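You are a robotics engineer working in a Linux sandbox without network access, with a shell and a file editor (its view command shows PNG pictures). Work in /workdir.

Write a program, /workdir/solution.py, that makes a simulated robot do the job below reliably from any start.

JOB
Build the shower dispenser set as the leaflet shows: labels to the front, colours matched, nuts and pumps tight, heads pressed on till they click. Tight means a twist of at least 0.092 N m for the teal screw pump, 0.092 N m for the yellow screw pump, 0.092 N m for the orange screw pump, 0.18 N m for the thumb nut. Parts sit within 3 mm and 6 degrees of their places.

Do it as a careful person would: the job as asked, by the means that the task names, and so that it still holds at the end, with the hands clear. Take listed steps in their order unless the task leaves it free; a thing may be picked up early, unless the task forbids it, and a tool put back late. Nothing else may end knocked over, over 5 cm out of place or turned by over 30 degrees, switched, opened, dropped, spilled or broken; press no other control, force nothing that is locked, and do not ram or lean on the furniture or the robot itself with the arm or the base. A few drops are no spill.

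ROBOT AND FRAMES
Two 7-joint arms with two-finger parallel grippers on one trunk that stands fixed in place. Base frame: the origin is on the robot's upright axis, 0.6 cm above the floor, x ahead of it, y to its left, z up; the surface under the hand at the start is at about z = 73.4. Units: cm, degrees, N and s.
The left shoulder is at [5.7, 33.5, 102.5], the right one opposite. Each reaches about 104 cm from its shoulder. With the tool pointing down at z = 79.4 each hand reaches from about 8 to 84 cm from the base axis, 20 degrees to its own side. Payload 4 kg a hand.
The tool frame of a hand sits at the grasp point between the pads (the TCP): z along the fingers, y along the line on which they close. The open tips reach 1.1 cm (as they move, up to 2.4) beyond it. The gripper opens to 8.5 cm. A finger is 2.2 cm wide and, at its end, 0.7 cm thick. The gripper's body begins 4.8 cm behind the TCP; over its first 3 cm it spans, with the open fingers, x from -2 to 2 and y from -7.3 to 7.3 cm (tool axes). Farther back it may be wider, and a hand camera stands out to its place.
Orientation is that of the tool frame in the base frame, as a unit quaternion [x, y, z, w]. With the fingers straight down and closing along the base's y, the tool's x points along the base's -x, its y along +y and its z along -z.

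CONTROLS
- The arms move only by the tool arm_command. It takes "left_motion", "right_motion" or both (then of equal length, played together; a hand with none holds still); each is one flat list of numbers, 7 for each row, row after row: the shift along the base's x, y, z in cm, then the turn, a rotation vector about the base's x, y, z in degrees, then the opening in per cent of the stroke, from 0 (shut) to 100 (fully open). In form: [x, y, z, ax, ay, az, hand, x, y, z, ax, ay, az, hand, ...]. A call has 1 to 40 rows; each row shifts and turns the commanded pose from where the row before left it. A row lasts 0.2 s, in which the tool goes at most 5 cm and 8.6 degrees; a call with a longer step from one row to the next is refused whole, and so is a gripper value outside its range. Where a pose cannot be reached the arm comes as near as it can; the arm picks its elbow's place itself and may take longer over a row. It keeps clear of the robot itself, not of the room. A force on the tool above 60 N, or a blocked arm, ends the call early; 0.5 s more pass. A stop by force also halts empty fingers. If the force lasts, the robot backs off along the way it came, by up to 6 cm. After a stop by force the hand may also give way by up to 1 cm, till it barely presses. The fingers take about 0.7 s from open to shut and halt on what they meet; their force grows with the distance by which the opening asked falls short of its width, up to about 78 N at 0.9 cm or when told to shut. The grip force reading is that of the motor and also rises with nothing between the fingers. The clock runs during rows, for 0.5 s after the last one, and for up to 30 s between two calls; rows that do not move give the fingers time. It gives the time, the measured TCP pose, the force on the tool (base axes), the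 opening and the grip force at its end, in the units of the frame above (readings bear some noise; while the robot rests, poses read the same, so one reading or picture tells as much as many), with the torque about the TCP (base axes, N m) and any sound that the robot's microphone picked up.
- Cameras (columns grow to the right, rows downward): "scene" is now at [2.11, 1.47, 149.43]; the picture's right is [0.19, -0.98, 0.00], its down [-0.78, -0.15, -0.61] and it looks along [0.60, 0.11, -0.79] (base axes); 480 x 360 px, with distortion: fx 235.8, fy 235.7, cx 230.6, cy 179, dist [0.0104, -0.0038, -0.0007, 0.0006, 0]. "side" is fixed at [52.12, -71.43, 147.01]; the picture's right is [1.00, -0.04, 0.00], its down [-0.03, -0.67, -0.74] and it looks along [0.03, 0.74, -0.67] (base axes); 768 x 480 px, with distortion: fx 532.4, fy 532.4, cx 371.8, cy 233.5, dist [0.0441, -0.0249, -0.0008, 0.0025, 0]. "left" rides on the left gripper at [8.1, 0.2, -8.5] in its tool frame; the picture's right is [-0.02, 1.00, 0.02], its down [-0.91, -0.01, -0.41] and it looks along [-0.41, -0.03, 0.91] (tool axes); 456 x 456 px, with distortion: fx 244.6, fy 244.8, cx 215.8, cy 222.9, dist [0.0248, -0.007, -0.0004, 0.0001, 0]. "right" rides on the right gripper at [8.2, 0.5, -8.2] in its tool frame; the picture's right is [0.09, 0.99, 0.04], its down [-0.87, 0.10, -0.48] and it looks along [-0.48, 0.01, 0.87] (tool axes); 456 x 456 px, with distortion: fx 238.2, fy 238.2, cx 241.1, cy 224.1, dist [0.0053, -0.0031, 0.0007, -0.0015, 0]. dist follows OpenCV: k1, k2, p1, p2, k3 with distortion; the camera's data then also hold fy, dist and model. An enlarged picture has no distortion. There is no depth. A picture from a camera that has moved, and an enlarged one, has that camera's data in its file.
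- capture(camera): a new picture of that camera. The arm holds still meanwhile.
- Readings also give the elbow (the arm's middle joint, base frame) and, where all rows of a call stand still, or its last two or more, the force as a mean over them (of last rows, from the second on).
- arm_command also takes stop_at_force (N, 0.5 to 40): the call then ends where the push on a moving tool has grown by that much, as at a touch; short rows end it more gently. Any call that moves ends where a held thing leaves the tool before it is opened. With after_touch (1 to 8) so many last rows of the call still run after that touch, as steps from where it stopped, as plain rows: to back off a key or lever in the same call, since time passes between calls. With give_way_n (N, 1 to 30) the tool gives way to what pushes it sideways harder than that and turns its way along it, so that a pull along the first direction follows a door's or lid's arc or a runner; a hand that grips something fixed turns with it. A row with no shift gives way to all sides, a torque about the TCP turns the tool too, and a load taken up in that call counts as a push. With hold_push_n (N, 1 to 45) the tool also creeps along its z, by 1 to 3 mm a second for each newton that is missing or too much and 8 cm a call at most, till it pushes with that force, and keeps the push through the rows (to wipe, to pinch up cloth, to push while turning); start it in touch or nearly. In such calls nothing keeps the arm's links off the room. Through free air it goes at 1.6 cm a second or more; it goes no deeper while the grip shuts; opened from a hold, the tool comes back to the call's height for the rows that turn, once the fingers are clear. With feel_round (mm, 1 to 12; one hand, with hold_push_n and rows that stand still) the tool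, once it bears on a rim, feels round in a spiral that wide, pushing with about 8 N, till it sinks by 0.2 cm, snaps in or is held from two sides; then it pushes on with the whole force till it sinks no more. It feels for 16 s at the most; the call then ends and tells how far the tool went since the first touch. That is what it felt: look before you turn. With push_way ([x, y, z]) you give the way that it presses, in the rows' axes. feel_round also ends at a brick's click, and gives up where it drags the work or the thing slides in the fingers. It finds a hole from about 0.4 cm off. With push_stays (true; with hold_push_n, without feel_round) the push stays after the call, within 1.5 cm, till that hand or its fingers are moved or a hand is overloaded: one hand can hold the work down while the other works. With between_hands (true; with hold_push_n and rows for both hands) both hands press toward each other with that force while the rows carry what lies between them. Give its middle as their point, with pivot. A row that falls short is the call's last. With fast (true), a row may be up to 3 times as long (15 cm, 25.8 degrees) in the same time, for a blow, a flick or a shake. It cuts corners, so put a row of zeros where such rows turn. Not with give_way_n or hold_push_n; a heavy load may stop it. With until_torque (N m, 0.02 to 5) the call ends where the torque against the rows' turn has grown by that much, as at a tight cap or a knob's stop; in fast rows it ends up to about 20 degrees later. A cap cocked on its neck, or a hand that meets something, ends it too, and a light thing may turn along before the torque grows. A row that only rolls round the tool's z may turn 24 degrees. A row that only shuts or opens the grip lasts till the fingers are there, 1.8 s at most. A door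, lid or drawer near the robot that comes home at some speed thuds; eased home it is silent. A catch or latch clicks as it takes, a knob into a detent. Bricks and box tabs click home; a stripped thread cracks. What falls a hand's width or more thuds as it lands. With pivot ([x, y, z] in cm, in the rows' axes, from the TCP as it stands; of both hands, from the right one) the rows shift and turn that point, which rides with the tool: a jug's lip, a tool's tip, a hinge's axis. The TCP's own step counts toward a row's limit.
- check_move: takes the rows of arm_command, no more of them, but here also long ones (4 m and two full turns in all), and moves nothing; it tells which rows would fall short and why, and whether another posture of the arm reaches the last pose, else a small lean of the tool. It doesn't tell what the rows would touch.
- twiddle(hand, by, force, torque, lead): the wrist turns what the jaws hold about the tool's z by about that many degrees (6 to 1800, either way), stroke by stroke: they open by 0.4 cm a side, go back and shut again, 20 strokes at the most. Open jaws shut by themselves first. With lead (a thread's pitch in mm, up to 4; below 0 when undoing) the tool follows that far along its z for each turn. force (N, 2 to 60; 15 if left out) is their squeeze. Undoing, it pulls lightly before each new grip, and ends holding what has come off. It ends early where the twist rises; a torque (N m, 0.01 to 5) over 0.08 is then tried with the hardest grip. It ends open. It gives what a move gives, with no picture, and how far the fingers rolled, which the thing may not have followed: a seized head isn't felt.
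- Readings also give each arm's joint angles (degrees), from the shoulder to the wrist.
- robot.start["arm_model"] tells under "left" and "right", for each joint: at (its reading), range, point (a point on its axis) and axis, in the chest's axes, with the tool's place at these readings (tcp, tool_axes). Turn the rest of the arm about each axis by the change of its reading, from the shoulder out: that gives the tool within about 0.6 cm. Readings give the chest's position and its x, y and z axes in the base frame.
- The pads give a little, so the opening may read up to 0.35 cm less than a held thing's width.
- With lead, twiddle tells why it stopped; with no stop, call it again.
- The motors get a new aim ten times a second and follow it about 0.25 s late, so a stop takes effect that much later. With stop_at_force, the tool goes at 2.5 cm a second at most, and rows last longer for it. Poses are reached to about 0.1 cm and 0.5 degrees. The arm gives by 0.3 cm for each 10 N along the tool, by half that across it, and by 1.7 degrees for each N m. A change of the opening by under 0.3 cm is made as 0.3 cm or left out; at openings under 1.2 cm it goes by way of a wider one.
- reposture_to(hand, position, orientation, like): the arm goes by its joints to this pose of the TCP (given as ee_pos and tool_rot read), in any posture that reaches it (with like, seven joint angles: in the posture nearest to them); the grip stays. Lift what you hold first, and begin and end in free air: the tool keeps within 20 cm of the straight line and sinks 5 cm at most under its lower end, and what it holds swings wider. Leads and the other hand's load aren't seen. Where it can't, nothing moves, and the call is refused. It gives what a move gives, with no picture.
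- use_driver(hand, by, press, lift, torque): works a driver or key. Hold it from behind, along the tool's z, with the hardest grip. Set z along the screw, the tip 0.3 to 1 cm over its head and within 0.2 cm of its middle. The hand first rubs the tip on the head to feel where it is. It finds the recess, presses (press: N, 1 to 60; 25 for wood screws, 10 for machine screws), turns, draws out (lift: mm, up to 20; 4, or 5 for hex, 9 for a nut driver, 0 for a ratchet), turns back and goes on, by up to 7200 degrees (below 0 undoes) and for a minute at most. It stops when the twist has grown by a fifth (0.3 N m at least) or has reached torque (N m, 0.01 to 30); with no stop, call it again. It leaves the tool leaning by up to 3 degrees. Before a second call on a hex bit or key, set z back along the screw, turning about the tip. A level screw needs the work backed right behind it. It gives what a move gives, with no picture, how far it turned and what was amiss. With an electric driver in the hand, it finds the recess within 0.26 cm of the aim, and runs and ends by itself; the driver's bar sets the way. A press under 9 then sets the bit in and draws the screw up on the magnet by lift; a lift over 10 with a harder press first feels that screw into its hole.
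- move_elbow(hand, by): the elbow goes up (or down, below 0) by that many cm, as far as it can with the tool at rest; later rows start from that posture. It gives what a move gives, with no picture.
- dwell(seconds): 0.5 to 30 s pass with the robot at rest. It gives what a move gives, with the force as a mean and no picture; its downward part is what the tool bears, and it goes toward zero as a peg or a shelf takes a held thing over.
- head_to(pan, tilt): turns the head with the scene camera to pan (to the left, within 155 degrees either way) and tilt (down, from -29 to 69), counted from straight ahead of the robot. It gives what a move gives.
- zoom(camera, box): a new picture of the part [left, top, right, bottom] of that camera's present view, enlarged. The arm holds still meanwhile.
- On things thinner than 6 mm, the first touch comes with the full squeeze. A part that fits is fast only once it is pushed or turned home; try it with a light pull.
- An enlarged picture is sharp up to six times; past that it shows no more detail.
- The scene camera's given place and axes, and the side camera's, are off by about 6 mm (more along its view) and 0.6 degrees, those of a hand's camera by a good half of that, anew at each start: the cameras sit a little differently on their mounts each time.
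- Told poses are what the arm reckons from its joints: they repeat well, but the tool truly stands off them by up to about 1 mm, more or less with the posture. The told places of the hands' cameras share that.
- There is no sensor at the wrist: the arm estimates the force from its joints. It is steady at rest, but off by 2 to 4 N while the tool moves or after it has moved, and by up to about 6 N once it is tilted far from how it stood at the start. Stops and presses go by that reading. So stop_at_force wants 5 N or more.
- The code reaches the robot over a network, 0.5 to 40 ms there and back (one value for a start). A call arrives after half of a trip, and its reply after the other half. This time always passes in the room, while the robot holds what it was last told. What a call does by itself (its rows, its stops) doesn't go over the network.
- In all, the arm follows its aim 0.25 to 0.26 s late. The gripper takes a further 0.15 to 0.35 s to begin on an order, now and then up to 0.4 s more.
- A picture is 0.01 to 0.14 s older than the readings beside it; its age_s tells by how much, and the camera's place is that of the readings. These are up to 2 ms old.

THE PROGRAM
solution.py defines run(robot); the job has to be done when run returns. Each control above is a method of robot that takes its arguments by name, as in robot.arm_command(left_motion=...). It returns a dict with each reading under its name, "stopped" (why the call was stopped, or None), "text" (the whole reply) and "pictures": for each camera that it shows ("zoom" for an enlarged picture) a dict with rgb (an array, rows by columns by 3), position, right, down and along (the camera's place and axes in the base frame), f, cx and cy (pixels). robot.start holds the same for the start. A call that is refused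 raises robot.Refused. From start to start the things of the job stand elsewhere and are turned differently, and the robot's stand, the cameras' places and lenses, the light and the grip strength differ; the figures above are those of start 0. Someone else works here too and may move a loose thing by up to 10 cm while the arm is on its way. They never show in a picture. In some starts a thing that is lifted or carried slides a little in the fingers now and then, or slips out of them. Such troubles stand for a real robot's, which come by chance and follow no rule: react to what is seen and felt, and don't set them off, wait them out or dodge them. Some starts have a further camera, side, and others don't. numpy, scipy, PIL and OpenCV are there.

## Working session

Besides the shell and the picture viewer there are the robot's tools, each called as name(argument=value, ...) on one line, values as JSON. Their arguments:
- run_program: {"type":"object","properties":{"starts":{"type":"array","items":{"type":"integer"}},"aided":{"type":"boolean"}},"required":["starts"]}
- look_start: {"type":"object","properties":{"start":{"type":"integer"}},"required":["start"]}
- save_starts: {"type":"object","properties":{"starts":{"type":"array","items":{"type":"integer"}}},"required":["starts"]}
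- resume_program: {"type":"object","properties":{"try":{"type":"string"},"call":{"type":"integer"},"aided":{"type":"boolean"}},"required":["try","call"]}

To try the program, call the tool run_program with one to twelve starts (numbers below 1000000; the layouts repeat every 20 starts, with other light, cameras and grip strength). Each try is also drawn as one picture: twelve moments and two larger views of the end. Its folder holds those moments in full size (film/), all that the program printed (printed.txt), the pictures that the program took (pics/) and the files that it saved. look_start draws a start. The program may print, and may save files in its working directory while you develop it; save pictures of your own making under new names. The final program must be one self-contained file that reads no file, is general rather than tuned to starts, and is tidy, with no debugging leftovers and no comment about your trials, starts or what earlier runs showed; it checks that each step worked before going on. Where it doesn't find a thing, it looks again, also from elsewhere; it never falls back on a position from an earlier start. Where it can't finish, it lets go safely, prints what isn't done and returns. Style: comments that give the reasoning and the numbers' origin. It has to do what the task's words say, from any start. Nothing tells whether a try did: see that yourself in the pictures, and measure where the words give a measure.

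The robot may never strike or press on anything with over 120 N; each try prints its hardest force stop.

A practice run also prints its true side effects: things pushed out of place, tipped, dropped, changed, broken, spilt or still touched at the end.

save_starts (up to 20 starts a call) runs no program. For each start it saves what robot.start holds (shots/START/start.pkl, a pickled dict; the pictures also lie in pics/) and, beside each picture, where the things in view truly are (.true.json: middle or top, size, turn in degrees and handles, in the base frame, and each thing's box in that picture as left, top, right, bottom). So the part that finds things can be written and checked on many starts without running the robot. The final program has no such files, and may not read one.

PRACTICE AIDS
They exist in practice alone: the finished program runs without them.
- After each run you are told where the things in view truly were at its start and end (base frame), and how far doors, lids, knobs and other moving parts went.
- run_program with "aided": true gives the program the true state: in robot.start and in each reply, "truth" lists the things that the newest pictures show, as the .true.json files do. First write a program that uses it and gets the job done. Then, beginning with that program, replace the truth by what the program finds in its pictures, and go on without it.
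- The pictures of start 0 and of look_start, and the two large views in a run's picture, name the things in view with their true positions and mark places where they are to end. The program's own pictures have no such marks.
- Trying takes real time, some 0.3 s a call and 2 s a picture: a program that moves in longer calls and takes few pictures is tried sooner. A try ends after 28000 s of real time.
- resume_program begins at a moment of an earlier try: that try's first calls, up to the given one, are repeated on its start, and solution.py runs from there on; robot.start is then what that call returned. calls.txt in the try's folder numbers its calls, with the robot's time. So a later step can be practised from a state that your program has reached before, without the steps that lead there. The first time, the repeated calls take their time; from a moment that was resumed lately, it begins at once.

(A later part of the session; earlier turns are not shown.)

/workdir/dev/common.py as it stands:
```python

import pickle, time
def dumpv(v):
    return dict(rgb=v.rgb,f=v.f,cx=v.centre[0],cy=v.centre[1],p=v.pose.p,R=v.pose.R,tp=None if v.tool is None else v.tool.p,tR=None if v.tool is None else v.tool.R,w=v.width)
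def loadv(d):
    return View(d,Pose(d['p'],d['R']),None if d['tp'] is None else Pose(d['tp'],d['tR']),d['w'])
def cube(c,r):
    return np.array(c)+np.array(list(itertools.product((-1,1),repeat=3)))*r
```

```bash
cd /workdir && cat src/h_job.py && cat dev/log.py dev/x1.py
```

```text
# ---------------------------------------------------------------- the job

class Job(Lookout):
    def __init__(self, robot):
        super().__init__(robot)
        self.last_seen = np.array([50.0, 0, 0])

    def pick(self, part, grasp):
        bench, arm = self.bench, grasp.arm
        hold = part.body.pose.inv() @ grasp.tool
        self.travel(arm, bench.cruising(arm, grasp.tool))
        if arm.opening < STROKE:
            arm.grip(STROKE)
        self.look(arm, part, 2.0, 12)
        tool = part.body.pose @ hold
        over = part.body.corners[:, 2].max() + 0.4 - lowest_tip(tool, grasp.width)
        arm.move(arm.drawn_in(tool.raised(over + 0.5)))
        self.look(arm, part, 0.5, 3)
        tool = bench.off_table(part.body.pose @ hold, grasp.width)
        arm.grip(grasp.width + FINGER_ROOM)
        arm.settle(arm.drawn_in(tool.raised(over)), 0.1)
        # The force reading drifts while the arm moves, so a first stop may be a false one.
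        if not (arm.feel_to(tool, 0.5) or arm.feel_to(tool, 0.2)):
            if arm.pose.p[2] - tool.p[2] > 0.35:
                raise Setback("a finger met something on the way down")
            tool = tool.at_height(arm.pose.p[2] + 0.1)
        arm.settle(tool, 0.06)
        arm.grip(0)
        if abs(arm.width - grasp.width) > min(0.3, 0.7 * grasp.width):
            raise Setback("the fingers did not close on it squarely")
        arm.load, arm.source, part.body = part.body.at(arm.pose.inv() @ part.body.pose), part.body.pose, None
        if not arm.feel_to(arm.pose.raised(part.kind.lift), 0.5, 15):
            self.let_go(arm, part)
            raise Setback("it did not come up")

    def see_load(self, arm, kind):
        """See how the part sits in the fingers now. Returns whether it was seen."""
        load, spin = arm.load, 2 * bool(kind.period)
        view = self.view_of(arm, load, arm.pose(load.around(0.8))).from_tool()
        still, share = align(load, [view], [0.2, 0.2, 0.05, 1, 2, spin, 0], [0, 0, 1.5])
        # Between the pads it can slide two ways and pitch. One picture tells that less exactly, so it has to be evident.
        slid, slid_share = best_of(align(still, [view], [far, 0.1, far, 1, 16 * far, spin, 0], [0, 0, 1.5]) for far in (0.5, 1.3))
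        if max(share, slid_share) > 0.3:
            arm.load = slid if slid_share > share + 0.08 else still
        return max(share, slid_share) > 0.3

    def see_stand(self, arm):
        """See exactly where the stand is from the hand that is about to put something into it."""
        stand = self.bench.stand
        view = self.view_of(arm, stand)
        still, share = align(stand, [view], [0.3, 0.3, 0, 0, 0, 0, 0])
        if share < 0.3 or align(stand, [view], [2, 2, 0, 0, 0, 8, 0])[1] > share + 0.12:
            raise Setback("the stand has moved")
        self.bench.stand = still

    def seat_pose(self, seat):
        stand = self.bench.stand
        return Pose(stand(seat.p), stand.pose.R @ seat.R)

    def let_go(self, arm, part, by=0.9):
        part.body, arm.load = arm.load.at(arm.pose @ arm.load.pose), None
        arm.grip(max(arm.width + by, 1.3))

    def withdraw(self, arm, body):
        rise = body.corners[:, 2].max() + 1.2 - lowest_tip(arm.pose, arm.width)
        arm.feel_to(arm.drawn_in(arm.pose.raised(rise)), 0.5, 15)

    def set_down(self, arm, part, place):
        def aim():
            return self.bench.off_table(place @ arm.load.pose.inv(), arm.width)

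        self.travel(arm, aim().raised(part.kind.lift + 1))
        self.see_load(arm, part.kind)
        arm.move(aim().raised(part.kind.lift - 0.5), step=1)
        arm.settle(aim().raised(part.kind.lift - 0.5))
        arm.feel_to(aim().raised(0.05), 0.15, 8)
        self.let_go(arm, part, 1.5)
        self.withdraw(arm, part.body)
        part.body = part.body.at(place)

    def fetch(self, part, seats):
        """Take up the part so that it can go into one of the seats, setting it down on the way if need be."""
        bench, kind = self.bench, part.kind
        for _ in range(6):
            level, goals = upset(part.body.pose) * (kind is not PUMP), [self.seat_pose(seat) for seat in seats]
            if level or (kind is FLASK and not self.read_label(part)):
                grasp = bench.plan_move(part, bench.free_places(part, max(level - 1, 0)), kind.lift)
            else:
                grasp = bench.plan_move(part, goals, kind.entry, kind.drop)
            self.pick(part, grasp)
            if grasp.goal in goals:
                return grasp.arm, seats[goals.index(grasp.goal)]
            self.set_down(grasp.arm, part, grasp.goal)
        raise Setback("it does not come to lie so that it can be put in")

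    def insert(self, arm, part, seat):
        kind, entry = part.kind, arm.load.size * part.kind.entry

        def aim():
            return self.seat_pose(seat) @ arm.load.pose.inv()

        self.travel(arm, aim().raised(entry + 1.5))
        for _ in range(2):
            if not self.see_load(arm, kind):
                raise Setback("it has shifted too far in the fingers")
            self.see_stand(arm)
            arm.move(aim().raised(entry + 0.4), step=1)
            arm.settle(aim().raised(entry + 0.4))
            if self.press_on(arm, aim()) if kind is HEAD else self.lower(arm, kind, aim()):
                self.let_go(arm, part, 0.5 if kind is GRID else 0.9)
                part.body, part.turned = part.body.at(self.seat_pose(seat)), 0.0
                return
            arm.feel_to(arm.pose.at_height(aim().p[2] + entry + 1.5), 0.5, 20)
        raise Setback("it does not go in")

    def lower(self, arm, kind, aim):
        """Feel the part down into its seat; where it lands on a rim, try a little to each side. Returns whether it is in."""
        aim = aim.raised(arm.load.size * kind.drop)
        if kind is PUMP and arm.feel_to(aim.raised(1.8), 0.5):
            arm.settle(aim.raised(1.8))
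        # The seats leave about 0.1 cm of play, and the aim is good to about as much.
        nudges = [np.zeros(3)] * 2 + [0.13 * heading(angle) for angle in (0, 180, 120, 300, 240, 60)]
        for k, nudge in enumerate(nudges):
            if k > 1:
                arm.settle(aim.moved(nudge).at_height(arm.pose.p[2] + 0.2))
            # A screw part is set right down on its thread.
            arm.feel_to(aim.moved(nudge).raised(-0.3 if kind.lead else 0.03), 0.12, 9 if k else 6)
            if arm.pose.p[2] - aim.p[2] < 0.25:
                return True
        return False

    def press_on(self, arm, aim):
        """Press a head onto its stem. Returns whether it clicked."""
        arm.feel_to(aim, 0.1, 5)
        start, sent, clicked = arm.pose.p, np.zeros(3), False
        # A push fit takes up to 36 N, and the reading may be 6 N off. The arm gives by about 0.7 cm for each 10 N.
        while not clicked and arm.reading("contact_force")[2] < 44 and sent[2] > -6:
            shift = np.r_[aim.p[:2] - arm.pose.p[:2], -0.4]
            reply = arm.send([np.r_[shift, 0, 0, 0] / 2] * 2)
            sent, clicked = sent + shift, "snap" in reply.get("heard", "")
            if reply["stopped"]:
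                return clicked
        arm.send([np.r_[arm.pose.p - start - sent, 0, 0, 0] / 5] * 5)
        return clicked

    def screw(self, part, at_hand):
        """Turn the part home in strokes. Returns the arm that did it."""
        kind, home = part.kind, part.body.pose
        travel, needed = part.body.size * kind.drop, 360 * kind.drop / kind.lead
        grasp, stroke = self.bench.plan_screwing(part, at_hand)
        arm, leaning = grasp.arm, grasp.tool.tilt < 179

        def height(turned):
            return travel * max(0, 1 - turned / needed)

        start = grasp.tool.raised(height(part.turned))
        if arm is at_hand and not leaning and arm.pose.tilt > 177:
            arm.move(start)
        else:
            if at_hand:
                self.withdraw(at_hand, part.body.at(home.raised(travel)))
            self.travel(arm, arm.drawn_in(start.at_height(part.body.corners[:, 2].max() + 3.7)))
            arm.grip(grasp.width + 1.2)
            if not (arm.feel_to(start) or arm.feel_to(start)):
                raise Setback("a finger met something on the way down")
        while part.turned < needed + 1080:
            arm.settle(grasp.tool.raised(height(part.turned)), 0.06, 2)
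            arm.grip(grasp.width - 0.35)
            axis = home.p if leaning else arm.pose.p
            went, brisk = 0.0, min(stroke, needed - 100 - part.turned)
            if brisk > 5:
                went = -arm.swivel(axis, -brisk, height(part.turned + brisk) - height(part.turned), until_torque=0.5)
            if part.turned + went < needed - 110 or went > stroke - 40:
                arm.grip(grasp.width + 0.8)
                twist = 0.0
            else:
                more, twist = self.nip_up(arm, axis, stroke - went, grasp.width)
                went += more
            part.turned += went
            if twist > kind.tight + 0.1:
                return arm
            arm.swivel(axis, went)
        raise Setback("it does not get tight")

    def nip_up(self, arm, axis, room, width):
        """Turn on slowly till the twist rises, and let go. Returns the angle turned and the twist that was borne.

        The hand presses down meanwhile, or the stand would turn on the table. The twist's reading is
        off by up to 0.3 N m after each move but steady at rest, so its drop on letting go is the true twist.
        """
        press = np.array([0, 0, -0.6, 0, 0, 0])     # about 9 N
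        arm.send([press])
        idle = arm.reading("moment")[2]
        went = -arm.swivel(axis, 15 - room, pace=10, until_torque=0.3)
        if arm.link.now["stopped"]:                 # a stop also takes the press off
            arm.send([press])
        arm.grip(0)
        for _ in range(6):
            went -= arm.swivel(axis, -2.5)
            if arm.reading("moment")[2] - idle > 0.5:
                break
        borne = arm.reading("moment")[2]
        arm.grip(width + 0.8)
        twist = borne - arm.reading("moment")[2]
        arm.send([-press])
        return went, twist

    def sits(self, part, place, slack=0.0):
        """Whether the part is in its seat, within what the job allows, or no more than `slack` above it."""
        off = self.seat_pose(Pose(place)).inv() @ part.body.pose
        spin = abs(wrap(off.yaw, part.kind.period)) if part.kind.period else 0
        return norm(off.p[:2]) < 0.3 and -0.3 < off.p[2] < 0.28 + slack and max(off.tilt, spin) < 6

    def check(self, arm, part, place):
        """Look at the part and the stand from two sides, or from three if in doubt."""
        bench, seat = self.bench, self.bench.stand.pose.inv() @ part.body.pose
        seat.p = np.array(place)
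        arm.move(bench.cruising(arm, arm.pose))
        arm.grip(STROKE)
        options = [pose for other, pose in self.viewpoints(part.body.pose.p, (12, 7, 2)) if other is arm]
        front = bench.stand.pose.R[:, 1] * -0.4 * (part.kind is FLASK)
        wide, close = [], []
        for _ in range(3):
            wide.append(self.view_of(arm, bench.stand, bench.stand.around(0.5)))
            close.append(self.view_of(arm, part.body, part.body.around(1.0)))
            if len(close) > 1:
                stand, stand_share = align(bench.stand, wide, [0.8, 0.8, 0, 0, 0, 10, 0], part.body.pose.p)
                if stand_share < 0.3:
                    raise Setback("the stand has moved")
                bench.stand = stand
                part.body, share = align(part.body.at(self.seat_pose(seat)), close,
                                         [0.4, 0.4, 0.6, 3, 3, 4 * bool(part.kind.period), 0])
                if part.kind is FLASK:
                    votes = sum(self.label_votes(part, view) for view in close)
                    if votes[0] < -0.2 or votes[1:].max() > max(0.2, votes[0]):
                        raise Setback("its label is not at the front")
                if share > 0.35 and self.sits(part, place):
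                    return
            if len(close) < 3 and options:
                def merit(pose):
                    eye = pose(arm.mount.p)
                    return (min(12, *(norm(eye - view.pose.p) for view in close)) + front @ eye
                            - abs(arm.roll(pose) - arm.roll_now) / 100)
                self.travel(arm, max(options, key=merit))
        raise Setback("it does not sit right")

    def install(self, part, place):
        kind, arm = part.kind, None
        if part.body is None or part in self.doubtful:
            self.find(part, self.last_seen)
        self.last_seen = part.body.pose.p
        in_place = self.sits(part, place, kind.drop * bool(kind.lead))
        if in_place and kind is FLASK:
            in_place = self.read_label(part) and abs(wrap(part.body.pose.yaw - self.bench.stand.pose.yaw)) < 45
        if in_place:
            part.body = part.body.at(self.seat_pose(Pose(place)))
        else:
            period = 360 if kind is FLASK else kind.period or 30
            arm, seat = self.fetch(part, [upright(place, yaw) for yaw in range(0, 360, period)])
            self.insert(arm, part, seat)
        self.last_seen = part.body.pose.p
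        if kind.lead:
            arm = self.screw(part, arm)
        if arm:
            self.withdraw(arm, part.body)
        self.check(arm or next(self.go_round(part.body.pose.p, (7, 12), np.zeros(3))), part, place)
        stand = self.bench.stand
        self.bench.stand = Body(stand.shape.holding(kind.shape, np.array(place)), stand.pose, stand.size)
        self.bench.things.remove(part)

    def steps(self):
        """The parts and their places on the stand, in the leaflet's order."""
        row = list(zip(self.order, (-PITCH, 0, PITCH)))
        return [("drip dish", (0, DISH_Y, PLATE)), ("bamboo grid", (0, DISH_Y, PLATE + DISH_FLOOR)),
                *((f"{colour} flask", (x, ROW_Y, PLATE)) for colour, x in row),
                ("lock bar", (0, ROW_Y, BAR_SEAT)),
                ("first thumb nut", (-POST_X, ROW_Y, BAR_SEAT + BAR_THICK)),
                ("second thumb nut", (POST_X, ROW_Y, BAR_SEAT + BAR_THICK)),
                *((f"{colour} pump", (x, ROW_Y, PUMP_SEAT)) for colour, x in row),
                *((f"{colour} head", (x, ROW_Y, HEAD_SEAT)) for colour, x in row)]

    def clear_hands(self, part):
        """Put back what is held, and lift the open fingers out of whatever they are at."""
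        for arm in self.arms:
            if arm.load is not None:
                self.set_down(arm, part, arm.source)
            if arm.opening < min(arm.width + 0.3, STROKE):
                arm.grip(max(arm.width + 0.8, 1.3))
            if arm.pose.p[2] < self.bench.table + HEADROOM:
                arm.feel_to(arm.drawn_in(arm.pose.raised(3)), 0.5, 25)

    def persist(self, part, place):
        """Install the part; after a setback, take stock of the table and try again."""
        for attempt in range(7):
            try:
                if attempt:
                    self.clear_hands(part)
                    self.doubtful.add(part)
                    self.survey()
                return self.install(part, place)
            except Setback as setback:
                print(f"{part.name}: {setback}")
                if isinstance(setback, Slip):
                    self.last_seen = setback.place
        raise Setback(f"the {part.name} could not be fitted")

np.set_printoptions(precision=2,suppress=True,linewidth=200)
import sys, traceback
_align=align; _N=[0]; _CALLS=[0]
def _draw(v,*bs):
    k=2 if v.rgb.shape[1]<700 else 1
    im=cv2.resize((255*(v.rgb/255.)**0.75).astype(np.uint8),None,fx=k,fy=k,interpolation=cv2.INTER_CUBIC)
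    for b in bs:
        if b is None: continue
        _,pix,_,w=b.trace(v)
        for p in pix[w>0]: cv2.circle(im,tuple(int(x) for x in np.round(((p+.5)*k-.5)*16)),10*k,(255,0,0),-1,cv2.LINE_AA,4)
    return im
def align(body,views,doubt,pivot=None,paint=None):
    t=time.process_time(); b,q=_align(body,views,doubt,pivot,paint)
    who=sys._getframe(1).f_code.co_name
    if views[0].tool is None or who=='rated': return b,q
    _N[0]+=1
    print('   fit%03d %s q=%.2f'%(_N[0],who,q),'d',step_between(body.pose,b.pose),'at',b.pose.p,'yaw %.1f size %.3f %.1fs'%(b.pose.yaw,b.size,time.process_time()-t))
    cv2.imwrite('fit%03d.jpg'%_N[0],np.hstack([_draw(v,b) for v in views])[...,::-1])
    return b,q
_call=Link.call
VERBOSE=[False]
def _logged(self,name,**a):
    r=_call(self,name,**a); _CALLS[0]+=1
    if name not in('zoom','capture'):
        odd=[l for l in r['text'].split('\n') if not l.startswith(('t:','left_','right_','chest','head pan','left joints allow','right joints allow'))]
        side=a.get('hand') or ('left' if 'left_motion' in a else 'right')
        if odd or VERBOSE[0]: print('   #%d t=%.0f %s'%(_CALLS[0],r.get('t',0),name),{k:v for k,v in a.items() if 'motion' not in k},side[0],r.get(side+'_ee_pos'),'F',r.get(side+'_contact_force'),'M',r.get(side+'_moment'),'w',r.get(side+'_grip_width'),r.get(side+'_gripper_force'),' | '.join(odd).replace("the force on the tool changed by as much as was asked; the commanded pose now lies on the row's line, as far along as the tool got",'force'))
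    return r
Link.call=_logged
def spy(cls,name,after):
    f=getattr(cls,name)
    def g(self,*a,**k):
        r=f(self,*a,**k); after(self,r,*a); return r
    setattr(cls,name,g)
def pp(p): return '%s yaw %.0f tilt %.0f'%(p.p,p.yaw,p.tilt)
_V={}
spy(Lookout,'overview',lambda s,r:_V.update(over=r))
def _survey(s,r):
    _N[0]+=1; v=_V['over']
    cv2.imwrite('fit%03d.jpg'%_N[0],_draw(v,*s.bench.bodies())[...,::-1]); pickle.dump(dumpv(v),open('over%03d.pkl'%_N[0],'wb'))
    print('survey fit%03d'%_N[0],s.order,'missing',[t.name for t in s.bench.things if t.body is None],'doubtful',[t.name for t in s.doubtful])
spy(Lookout,'survey',_survey)
spy(Lookout,'tell_colours',lambda s,r,views:_V.update(views=views))
def _inspect(s,r,part,region):
    _N[0]+=1; cv2.imwrite('fit%03d.jpg'%_N[0],np.hstack([_draw(v,r) for v in _V['views']])[...,::-1])
    pickle.dump(([dumpv(v) for v in _V['views']],part.name,region,state(s)),open('insp%03d.pkl'%_N[0],'wb'))
    print('inspect fit%03d'%_N[0],part.name,r and pp(r.pose))
spy(Lookout,'inspect',_inspect)
spy(Lookout,'label_votes',lambda s,r,part,v:print('   votes',r,[round(float(f),2) for _,f in s.faces_shown(part.body,v.pose.p,v.shows)]))
spy(Bench,'plan_move',lambda s,g,part,goals,*a:print('plan',part.name,g.arm.side,'cost %.1f w %.1f lean %.0f'%(g.cost,g.width,180-g.tool.tilt),'' if g.goal in goals else 'RELAY','to',pp(g.goal)))
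spy(Bench,'plan_screwing',lambda s,r,*a:print('screw',r[0].arm.side,r[1],'lean %.0f'%(180-r[0].tool.tilt)))
spy(Job,'nip_up',lambda s,r,*a:print('   nip went %.0f twist %.2f'%r,'turned',[round(t.turned) for t in s.bench.things if t.turned]))
spy(Job,'lower',lambda s,r,arm,k,aim:print('   lower',r,step_between(aim,arm.pose),arm.reading('contact_force')))
spy(Job,'press_on',lambda s,r,arm,aim:print('   press',r,step_between(aim,arm.pose),arm.reading('contact_force')))
spy(Job,'sits',lambda s,r,part,place,*a:a or print('check',part.name,r,pp(s.seat_pose(Pose(place)).inv()@part.body.pose)))
def state(job):
    b=job.bench; f=lambda x:None if x is None else (x.pose.p,x.pose.R,x.size)
    return dict(top=b.top,table=b.table,stand=f(b.stand),order=job.order,things={p.name:(f(p.body),p.turned) for p in b.things},doubtful=[t.name for t in job.doubtful],last=job.last_seen,
      arms=[(a.correction.p,a.correction.R,a.told_mount.p,a.told_mount.R,a.opening,f(a.load),a.source and (a.source.p,a.source.R)) for a in job.arms],calls=_CALLS[0],
      now={k:v for k,v in job.link.now.items() if k!='pictures'})
def save(job,tag):
    pickle.dump(state(job),open(f'state_{tag}.pkl','wb'))
    print('== saved',tag,'call',_CALLS[0],'t',job.link.now['t'])
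def restore(robot,path,d=None):
    import os
    d=d or pickle.load(open(path,'rb')); now=dict(robot.start)
    robot.start.update(pickle.load(open(os.path.dirname(path)+'/start.pkl','rb'))); job=Job(robot); job.link.now.update(d['now']); job.link.now.update({k:v for k,v in now.items() if k!='pictures'})
    g=lambda sh,x:None if x is None else Body(sh,Pose(x[0],x[1]),x[2])
    b=job.bench; b.table=d['table']; b.top=d['top']; job.order=d['order']; job.last_seen=d['last']; shape=STAND.shape
    for name,place in job.steps():
        if name not in d['things']: shape=shape.holding(job.things[name].kind.shape,np.array(place)); b.things.remove(job.things[name])
    b.stand=g(shape,d['stand']); job.doubtful={job.things[n] for n in d['doubtful']}
    for p in b.things: p.body=g(p.kind.shape,d['things'][p.name][0]); p.turned=d['things'][p.name][1]
    left=[job.things[n] for n,_ in job.steps() if n in d['things']]
    for a,x in zip(job.arms,d['arms']):
        a.correction=Pose(x[0],x[1]); a.told_mount=Pose(x[2],x[3]); a.opening=x[4]; a.load=None if x[5] is None else g(left[0].kind.shape,x[5]); a.source=x[6] and Pose(*x[6])
    _CALLS[0]=d['calls']
    return job
def quiet():
    sys.stdout=open('log.txt','w',buffering=1)
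def say(*a):
    print(*a); print(*a,file=sys.__stderr__)
_inst=Job.install; _SB=[]
def _install(self,part,place):
    try: _inst(self,part,place)
    except Setback as e:
        _SB.append(f'{part.name}: {e}'); print('SETBACK',''.join(traceback.format_tb(e.__traceback__)[-3:]).replace('\n',' ')[:600])
        if isinstance(e,Slip): self.last_seen=e.place
        save(self,'sb%d'%len(_SB)); raise
    save(self,part.name.replace(' ','_'))
Job.install=_install
def finish(job,only=None):
    t0=time.time(); pickle.dump({k:v for k,v in job.link.robot.start.items()},open('start.pkl','wb'))
    try:
        if job.order is None: job.get_ready(); save(job,'ready')
        for name,place in job.steps():
            if job.things[name] in job.bench.things:
                job.persist(job.things[name],place)
                if name==only: break
        for a in job.arms: job.park(a)
        say('DONE',_SB,'%.0fs'%(time.time()-t0))
    except Exception as e:
        print(traceback.format_exc()); say('FAILED',repr(e),_SB)
def run(robot):
    quiet(); finish(Job(robot))
```

```bash
cd /workdir && cat src/f_plan.py src/e_find.py
```

```text
# ---------------------------------------------------------------- the parts and the bench

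@dataclasses.dataclass(eq=False)
class Kind:
    """How a kind of thing lies about, and is taken and put in; lengths are in its own frame."""
    shape: Shape
    period: float           # degrees after which its outline is the same again; 0 if it is round
    lies: tuple = ()        # rotation vectors: the ways in which it can rest, other than upright
    perch: float = 0.0      # how high over the table its lowest point is, as it is laid out
    holds: tuple = ()       # ways to grip it: point between the pads, tool yaws, width, height of the finger tips, cost
    entry: float = 0.0      # how far it travels down after it first meets its seat
    lift: float = 2.0       # how far it has to go straight up when it is taken
    drop: float = 0.0       # how far above its seat it is let go
    lead: float = 0.0       # of its thread, which begins `drop` above the seat
    tight: float = 0.0      # the twist that the job asks for, N m


ENDWISE, ANY_WAY = (0, 180), range(0, 360, 15)
# A flat part that lies on its face is raised on end, a little past upright, and tips onto its feet from there.
FLIPS = ((0, 80, 0), (0, -80, 0), (0, 180, 0))

STAND = Kind(stand_shape(), 360)
RACK = Kind(rack_shape(), 180)
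LEAFLET = Kind(leaflet_shape(), 360)
CARTON = Kind(carton_shape(), 360, ((0, 90, 0), (0, -90, 0), (-90, 0, 0)))
# No finger fits between the dish and the pockets, so the dish is held by its front wall.
DISH = Kind(dish_shape(), 180, FLIPS, entry=0.4,
            holds=(*(((0, y, 0.95), ENDWISE, 0.29, 0.52, 0) for y in (-1.985, 1.985)),
                   *(((x, 0, 0.7), ENDWISE, 4.24, 0.2, 2) for x in (-7, 7))))
# The grid ends nearly flush in the dish, whose walls guide it over the last few millimetres.
GRID = Kind(grid_shape(), 180, FLIPS, entry=1.0, drop=0.5,
            holds=tuple(((x, 0, 1.05), ENDWISE, 3.44, 0.72, abs(x) / 2) for x in (0, -6.7, 6.7)))
FLASK = Kind(flask_shape(), 90, ((90, 0, 0),), entry=2.6, lift=3.0,
             holds=(((0, 0, 7.3), (0, 90, 180, 270), 4.4, 6.0, 0), ((0, 0, 10.0), ANY_WAY, 2.33, 9.15, 1.5)))
# The bar is held where the finger tips can pass between two flasks.
BAR = Kind(bar_shape(), 180, perch=1.4, entry=1.9,
           holds=tuple(((x, 0, 0.25), ENDWISE, 3.84, -0.25, 0) for x in (-PITCH / 2, PITCH / 2)))
NUT = Kind(nut_shape(), 0, ((90, 0, 0),), entry=1.05, drop=0.6, lead=0.1, tight=0.18,
           holds=(((0, 0, 0.7), ANY_WAY, 2.38, 0.2, 0),))
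PUMP = Kind(pump_shape(), 0, ((82, 0, 0),), RACK_TOP - TUBE, entry=TUBE + 1.3, lift=TUBE + 1.0, drop=0.75, lead=0.3,
            tight=0.092, holds=(((0, 0, 0.9), ANY_WAY, 2.86, 0.25, 0),))
# A head on its side rests on the tip of its spout, which then dips by 13 degrees; it is gripped from back to tip.
HEAD = Kind(head_shape(), 360, (*(turn_of(turn((13, 0, 0)) @ turn((0, y, 0))) for y in (90, -90)), (0, 180, 0)), entry=0.9,
            holds=(((0, 0, 1.0), (90, 270, 70, 110, 250, 290), 2.1, 0.25, 0),
                   ((0, -1.08, 1.3), (13, -13, 167, 193), 4.3, 0.25, 3)))

FINGER_ROOM = 2.0       # cm by which the fingers are opened wider than what they are to take
HEADROOM = 17.5         # cm over the table: the finished set, the tallest loose thing, is about 15 cm high


@dataclasses.dataclass(eq=False)
class Thing:
    name: str
    kind: Kind
    paint: str
    body: Body = None       # None while it is in a hand or lost
    turned: float = 0.0     # degrees by which it has been screwed on


@dataclasses.dataclass
class Grasp:
    arm: Arm
    tool: Pose
    width: float
    cost: float = 0.0
    goal: Pose = None


def upset(pose):
    """0 for a thing that stands upright, 1 on its side, 2 on its head."""
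    return int(np.searchsorted([25, 135], pose.tilt))


def pinch_pose(point, yaw, lean, depth, width):
    """The tool pose that has the point between the pads and the lowest finger corner `depth` under it.

    The tool leans about its closing line; a pad's corners have a radius of 0.5 cm, 0.6 cm off its middle.
    """
    axes = tool_pose(point, yaw, -lean * heading(yaw + 90))
    fingers, sine, cosine = axes.R[:, 2], abs(np.sin(np.radians(lean))), np.cos(np.radians(lean))
    if cosine < 0.49:       # from the side or from below: only a fallen thing is taken so
        return axes.moved((1.0 - tip_reach(width)) * fingers)
    beyond = (depth - 0.6 * sine - 0.5 * (1 - cosine)) / cosine
    return axes.moved((beyond - tip_reach(width)) * fingers + 0.6 * fingers * [1, 1, 0])


def lowest_tip(tool, width):
    across, closing, along = np.moveaxis(abs(tool.R[..., 2, :]), -1, 0)
    return tool.p[..., 2] - (tip_reach(width) - 0.5) * along - 0.6 * across - 0.5 - (width / 2 + 0.7) * closing


@functools.cache
def holds_of(kind, size):
    """All ways to grip a part: tool poses in its frame, widths and costs."""
    ways = [(pinch_pose(size * np.array(point), yaw, lean, size * (point[2] - tips), size * width), size * width, cost)
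            for point, yaws, width, tips, cost in kind.holds for yaw in yaws for lean in np.arange(-180, 180, 7.5)]
    tools, widths, costs = zip(*ways)
    return stacked(tools), np.array(widths), np.array(costs, float)


def strain(arm, tools, rise):
    """A cost that grows as the tool leans or comes near the arm's limits, here or `rise` higher; infinite beyond them."""
    lean, askew = 180 - tools.tilt, abs(tools.R[..., 2, 1])
    slack = np.minimum(arm.slack(tools), arm.slack(tools.raised(rise)))
    cost = (0.5 * (lean > 1) + lean / 20 + 8 * askew + np.maximum(0, 3 - slack) / 6
            + np.maximum(0, abs(arm.roll(tools) - 180) - 110) / 40)
    return np.where(arm.can_reach(tools) & arm.can_reach(tools.raised(rise)) & (lean < 63) & (askew < 0.6), cost, np.inf)


class Bench:
    """Where everything is believed to be, and what that leaves free for the arms."""

    def __init__(self, arms, things):
        self.arms, self.things = arms, things
        self.table = 74.0       # its height: about as stated, till the stand has been measured
        self.top = None         # an outline within which there surely is table
        self.stand = None       # with the solids of all that has been built into it

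    def bodies(self, but=None):
        known = [self.stand, *(thing.body for thing in self.things)]
        return [body for body in known if body is not None and body is not but]

    def clearance(self, tools, width, load=None, but=None):
        """For each tool pose, the least gap (5 cm at most) of the hand and its load to the things around."""
        balls = hand_balls(round(width, 1))
        if load is not None:
            edges = load.shape.samples[::8]
            balls = np.vstack([balls, np.column_stack([load(edges[:, :3]), abs(edges[:, 9])])])
        centres = np.array([tool(balls[:, :3]) for tool in tools])
        radii = np.broadcast_to(balls[:, 3], centres.shape[:2])
        # Only the finger tips and the load may come near the table.
        gaps = np.where(radii > 0.8, centres[..., 2] - radii - self.table, 5.0)
        for body in self.bodies(but):
            corners = body.corners
            near = np.maximum(corners.min(0) - centres, centres - corners.max(0)).max(2) < radii + 5
            if near.any():
                gaps[near] = np.minimum(gaps[near], body.distance(centres[near]) - radii[near])
        return np.minimum(gaps.min(1), 5.0)

    def cruising(self, arm, pose, extra=0.0):
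        """The pose raised till the fingers and their load pass over every loose thing."""
        hang = 2.6 if arm.load is None else max(2.6, pose.p[2] - pose(arm.load.corners)[:, 2].min())
        return arm.drawn_in(pose.at_height(max(pose.p[2], self.table + HEADROOM + hang + extra)))

    def route(self, arm, end):
        """Poses that take the arm up, across and down to the end pose, with as much room as can be had."""
        start, best = arm.pose, (-np.inf, None)
        for extra, detour in sorted(itertools.product((0, 5, 10, 16), (0, -10, 10, -20)), key=lambda o: o[0] + abs(o[1])):
            first, last = self.cruising(arm, start, extra), self.cruising(arm, end, extra)
            way = [first, last, end]
            if detour:
                across = list(arm.legs(way))[1]
                middle = across[len(across) // 2]
                way.insert(1, middle.moved(detour * heading(bearing(arm.wrist(middle)))))
            way = [b for a, b in zip([start] + way, way) if norm(step_between(a, b)) > 0.01] or [end]
            path = stacked([pose for leg in arm.legs(way, 2.5) for pose in leg])
            gaps = self.clearance(path, arm.width, arm.load)
            wanted = np.minimum(2.5, np.minimum(gaps[0] + norm(path.p - start.p) / 8, gaps[-1] + norm(path.p - end.p) / 8))
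            room = min((gaps - wanted).min(), arm.slack(path).min())
            if room > -0.6:
                return way
            if gaps.min() > min(0.5, gaps[0] - 0.1, gaps[-1] - 0.1):
                best = max(best, (room, way), key=lambda option: option[0])
        if best[1] is None:
            raise Setback(f"the {arm.side} arm has no free way")
        return best[1]

    def off_table(self, tools, widths):
        """The tool poses, raised where the finger tips would scrape the table."""
        return tools.raised(np.maximum(0, self.table + 0.12 - lowest_tip(tools, widths)))

    def cramping(self, tool, width, rise, but):
        """A cost for lack of room round a grasp and on the way up from it; infinite if there is none."""
        gaps = self.clearance([tool.raised(by) for by in (0, 1.3, 1.3 + rise / 2, 1.3 + rise)], width, but=but)
        # At the grasp itself the tips are always close over whatever the part rests on.
        return np.inf if gaps.min() < 0.02 else max(0, 1.5 - gaps[1:].min())

    def plan(self, part, pose, goals, entry, drop=0.0):
        """The easiest grasp with which one arm can take the part from the pose to one of the goals, or None."""
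        kind, body = part.kind, part.body
        holds, widths, costs = holds_of(kind, body.size)
        tools = self.off_table(pose @ holds, widths)
        taking = costs + np.array([strain(arm, tools, kind.lift + 1) for arm in self.arms])
        usable = np.isfinite(taking).any(0)
        tools, widths, taking = tools[usable], widths[usable], taking[:, usable]
        ends = stacked(goals)[None] @ (pose.inv() @ tools)[:, None]
        totals = taking[..., None] + np.array([strain(arm, ends, entry + 1.5) for arm in self.arms])

        @functools.cache
        def cramping_to_take(k):
            balls = hand_balls(round(widths[k], 1))
            gaps = body.at(pose).distance(tools[k](balls[:, :3])) - balls[:, 3]
            if gaps[balls[:, 3] > 0.8].min() < 0.1:     # the part itself is in the hand's way
                return np.inf
            return 2 * self.cramping(tools[k], widths[k] + FINGER_ROOM, 7, body)

        best = Grasp(None, None, 0, np.inf)
        for a, k, g in zip(*np.unravel_index(np.argsort(totals, None, "stable")[:3000], totals.shape)):
            if totals[a, k, g] >= best.cost - 0.1:
                break
            cost = totals[a, k, g] + cramping_to_take(k)
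            if cost < best.cost - 0.1:
                cost += self.cramping(ends[k, g].raised(drop), widths[k] + 0.3, entry, body)
                if cost < best.cost:
                    best = Grasp(self.arms[a], tools[k], widths[k], cost, goals[g])
        return best if best.arm else None

    def free_places(self, part, level):
        """Poses, upset to this level, in which the part could be set down: at a few roomy spots within easy reach."""
        spots = lattice(range(100), range(-60, 80), [self.table + 0.5])
        room = np.array([cv2.pointPolygonTest(self.top, spot[:2].tolist(), True) + 1 for spot in spots])
        for body in self.bodies(part.body):
            room = np.minimum(room, body.distance(spots))

        def room_at(points):
            return sample(room.reshape(100, -1), points[:, 1::-1] + [60, 0]).min()

        above = Pose(spots + 20 * UP, np.broadcast_to(FINGERS_DOWN, (len(spots), 3, 3)))
        merit = np.minimum(room, 7) + np.clip(np.min([arm.slack(above) for arm in self.arms], 0), -20, 6) / 3
        merit[room < 2.5] = -np.inf
        lies = [lie for lie in map(turn, ((0, 0, 0), *part.kind.lies)) if upset(Pose(R=lie)) == level]
        places = []
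        for _ in range(8):
            spot = spots[merit.argmax()]
            merit[norm(spots - spot) < 8] = -np.inf
            for lie, yaw in itertools.product(lies, range(0, 360, 30)):
                body = part.body.at(Pose(R=turn(yaw * UP) @ lie))
                body = body.at(body.pose.moved(spot - body.corners.mean(0))).put_on(self.table)
                if room_at(body(body.shape.samples[:, :3])) > 1.5:
                    places.append(body.pose)
        return places

    def plan_move(self, part, goals, entry, drop=0.0):
        """The next move toward one of the goals: straight there or, if that is hard, to a free place first."""
        best = self.plan(part, part.body.pose, goals, entry, drop)
        level = upset(part.body.pose)
        # A pump cannot stand on the table.
        if (best is None or best.cost > 5 + 6 * level) and (part.kind is not PUMP or level):
            for place in self.free_places(part, level):
                first = self.plan(part, part.body.pose, [place], 1.0)
                if first and (best is None or first.cost + 3 < best.cost):
                    second = self.plan(part, place, goals, entry, drop)
                    first.cost += 3 + (second.cost if second else np.inf)
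                    if first.cost < (best.cost if best else np.inf):
                        best = first
        if best is None:
            raise Setback("neither arm can take it there")
        return best

    def plan_screwing(self, part, at_hand):
        """The grasp at the start of a stroke round the part's axis, and the stroke's angle."""
        body, (point, _, width, tips, _) = part.body, part.kind.holds[0]
        axis, width, options = body.pose.p + body.size * point[2] * UP, body.size * width, []
        for lean, arm in itertools.product((0, -4, -8, -12, -17, -23), self.arms):
            behind = bearing(axis - arm.shoulder)
            tools = [pinch_pose(axis, behind + roll, lean, body.size * (point[2] - tips), width) for roll in range(310, 49, -10)]
            good = (self.clearance(tools, width + 1.0, but=body) > 0.1) & arm.can_reach(stacked(tools).raised(2))
            for is_good, run in itertools.groupby(zip(good, tools), key=lambda pair: pair[0]):
                run = [tool for _, tool in run]
                if is_good and len(run) > 4:
                    cost = bool(lean) + abs(lean) / 10 + 30 / len(run) + 0.5 * (arm is not at_hand)
                    options.append((Grasp(arm, run[0], width, cost + max(0, 1 - arm.slack(run[0]))), 10 * (len(run) - 1)))
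        if not options:
            raise Setback("neither arm has room to turn it")
        return min(options, key=lambda option: option[0].cost)


# ---------------------------------------------------------------- finding things

TABLE_RGB = np.array([0.76, 0.72, 0.61])
# Lowest and highest hue, saturation and value, once the picture is scaled to give the table that colour.
PAINTS = {
    "teal": ((140, 0.24, 0.2), (215, 2, 2)),
    "yellow": ((44, 0.36, 0.35), (85, 2, 2)),
    "orange": ((5, 0.47, 0.4), (42, 2, 2)),
    "brass": ((25, 0.42, 0.25), (60, 2, 0.8)),
    "wood": ((28, 0.29, 0.45), (56, 0.57, 2)),
    "purple": ((235, 0.15, 0.1), (335, 2, 2)),
    "black": ((-99, -1, 0.08), (999, 0.3, 0.46)),
    "grey": ((-99, -1, 0.5), (999, 0.17, 2)),
    "white": ((-99, -1, 0.68), (999, 0.15, 2)),
}
PAINT_BLEND = np.array([12, 0.06, 0.12])    # the widths over which a paint fades out at those limits


class Paints(dict):
    """For each paint, a map of how much each pixel looks like it (0 to 1).

    Every camera has its own colour cast, so colours are judged against that of the bare table.
    """

    def __init__(self, rgb, table_rgb):
        super().__init__()
        scaled = (rgb * TABLE_RGB / np.maximum(table_rgb, 1)).astype(np.float32)
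        self.hsv = cv2.cvtColor(cv2.GaussianBlur(scaled, (0, 0), 1.0), cv2.COLOR_RGB2HSV)

    def __missing__(self, paint):
        low, high = PAINTS[paint]
        inside = np.minimum(self.hsv - low, high - self.hsv) / PAINT_BLEND
        self[paint] = np.clip(inside + 0.5, 0, 1).prod(2).astype(np.float32)
        return self[paint]


def median_colour(views, points):
    return np.median(np.vstack([sample(view.rgb, view.project(points))[view.shows(points)] for view in views]), 0)


def painted(view, paint, points):
    """How much the view shows the paint at each of these points; 0 where it doesn't show the point."""
    return sample(view.paints[paint], view.project(points)) * view.shows(points)


def rated(body, views, doubt, paint):
    """The body fitted to the views, and a score: the share of its edges found, less where its paint is missing."""
    body, share = align(body, views, doubt, paint=paint)
    return body, share * np.sqrt(max(painted(view, paint, body(body.shape.core)).mean() for view in views))


def likeliest(guesses, count):
    """The best few of these pairs of score and pose, none of them close to a better one."""
    poses = []
    for score, pose in sorted(guesses, key=lambda guess: -guess[0]):
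        if len(poses) == count or score < 0.3:
            break
        if all(norm(pose.p - other.p) > 3 or norm(step_between(pose, other)[3:]) > 25 for other in poses):
            poses.append(pose)
    return poses


def level_guesses(body, span, paint, view, area):
    """Scores and poses of the body, shifted over the area and turned by up to `span`, wherever its paint shows."""
    radius = norm((body.corners - body.middle)[:, :2]).max()
    step = np.clip(radius / 10, 0.4, 2.0)
    spots = lattice(*(np.arange(low, high, step) for low, high in area), [body.middle[2]])
    nearby = cv2.dilate(view.paints[paint], np.ones((9, 9), np.uint8), iterations=1 + int(2 * step))
    spots = spots[sample(nearby, view.project(spots)) > 0.5]
    spots = spots[view.shows(spots)]
    tiles = np.round(spots[:, :2] / 20) @ [1, 1000]      # within 20 cm a thing looks much the same
    for tile, yaw in itertools.product(np.unique(tiles), np.arange(0, span or 1, np.degrees(1.5 * step / radius))):
        places = spots[tiles == tile]
        pose = body.pose.turned(yaw * UP, body.middle).moved(places.mean(0) - body.middle)
        changes = np.pad(places - places.mean(0), ((0, 0), (0, 4)))
        scores = match(body.at(pose), view.behind([]), changes, pose.p, 0.6 * step, paint, most=80)
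        for k in np.argsort(-scores)[:40]:
            yield scores[k], pose.moved(changes[k, :3])


def painted_spot(paint, views, place):
    """The middle of the largest lump of space near the place that the views agree to have this paint, or None."""
    across, heights = np.arange(-12, 12.1, 0.5), np.arange(0.5, 15, 0.5)
    cells = place + lattice(across, across, heights)
    shown = sum(view.shows(cells) for view in views)
    coloured = sum(painted(view, paint, cells) > 0.4 for view in views)
    lumps, count = ndimage.label(((coloured == shown) & (shown > 1)).reshape(len(across), len(across), -1))
    return cells[lumps.ravel() == 1 + np.bincount(lumps.ravel())[1:].argmax()].mean(0) if count else None


def tumbled_guesses(body, lies, paint, views, middle):
    """Scores and poses of the body about this middle: in its usual lies, and turned any way."""
    turns = [turn(yaw * UP) @ lie for lie in lies for yaw in range(0, 360, 12)]
    changes = np.random.default_rng(0).uniform(-1, 1, (80, 7)) * [1.2, 1.2, 2, 0, 0, 0, 0]
    blur = 0.08 * norm(body.corners - body.middle).max()
    for R in [*turns, *Rotation.random(400, 0).as_matrix()]:
        guess = body.at(Pose(middle - body.at(Pose(R=R)).middle, R))
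        scores = np.mean([match(guess, view.behind([]), changes, middle, blur, paint, most=60) for view in views], 0)
        yield scores.max(), guess.pose.moved(changes[scores.argmax(), :3])
```

```bash
cd /workdir && ./mk x1 && cat mk env.py mont.py ed.py && ls runs | tail -3
```

```text
#!/bin/sh
cd /workdir; if [ -z "$1" ]; then cat src/*.py > solution.py; else cat src/*.py dev/common.py dev/aid.py dev/log.py dev/$1.py > solution.py; fi; python -c "import solution"
import glob,sys
for _f in sorted(glob.glob('/workdir/src/*.py'))+['/workdir/dev/common.py']:
    exec(compile(open(_f).read(),_f,'exec'))
def sheet(ims,out='pics/m.png',cols=4,size=None,labels=None):
    ims=[cv2.resize(i,(size,int(size*i.shape[0]/i.shape[1])),interpolation=cv2.INTER_AREA if size<i.shape[1] else cv2.INTER_CUBIC) if size else i for i in ims]
    w=max(i.shape[1] for i in ims);h=max(i.shape[0] for i in ims)
    W=np.zeros((h*((len(ims)+cols-1)//cols),w*min(cols,len(ims)),3),np.uint8)
    for k,i in enumerate(ims):
        i=np.ascontiguousarray(i).copy(); cv2.putText(i,str(labels[k] if labels else k),(3,14),0,0.5,(255,0,0),1)
        W[k//cols*h:k//cols*h+i.shape[0],k%cols*w:k%cols*w+i.shape[1]]=i
    cv2.imwrite(out,W[...,::-1])
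def gam(i,g=0.6): return (255*(i/255.)**g).astype(np.uint8)
np.set_printoptions(precision=3,suppress=True,linewidth=170)
import sys,glob
from PIL import Image, ImageDraw
def mont(files,out,cols=3,size=None):
    ims=[Image.open(f).convert('RGB') for f in files]
    if size: ims=[i.resize((size,int(size*i.height/i.width)),Image.LANCZOS) for i in ims]
    w=max(i.width for i in ims);h=max(i.height for i in ims)
    W=Image.new('RGB',(w*min(cols,len(ims)),h*((len(ims)+cols-1)//cols)))
    for k,i in enumerate(ims):
        ImageDraw.Draw(i).text((3,3),files[k].split('/')[-1],fill=(255,0,0))
        W.paste(i,(k%cols*w,k//cols*h))
    W.save(out)
if __name__=='__main__':
    mont(sys.argv[4:],sys.argv[1],int(sys.argv[2]),int(sys.argv[3]) or None)
def sub(path,*pairs):
    path='/workdir/'+path
    s=open(path).read()
    for a,b in zip(pairs[::2],pairs[1::2]):
        assert s.count(a)==1,(path,a,s.count(a))
        s=s.replace(a,b)
    open(path,'w').write(s)
def between(path,a,b,new):
    path='/workdir/'+path
    s=open(path).read()
    assert s.count(a)==1,(path,a,s.count(a))
    i=s.index(a); j=s.index(b,i+1) if b else len(s)
    open(path,'w').write(s[:i]+new+s[j:])
016_start14
016_start17
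016_start3
```

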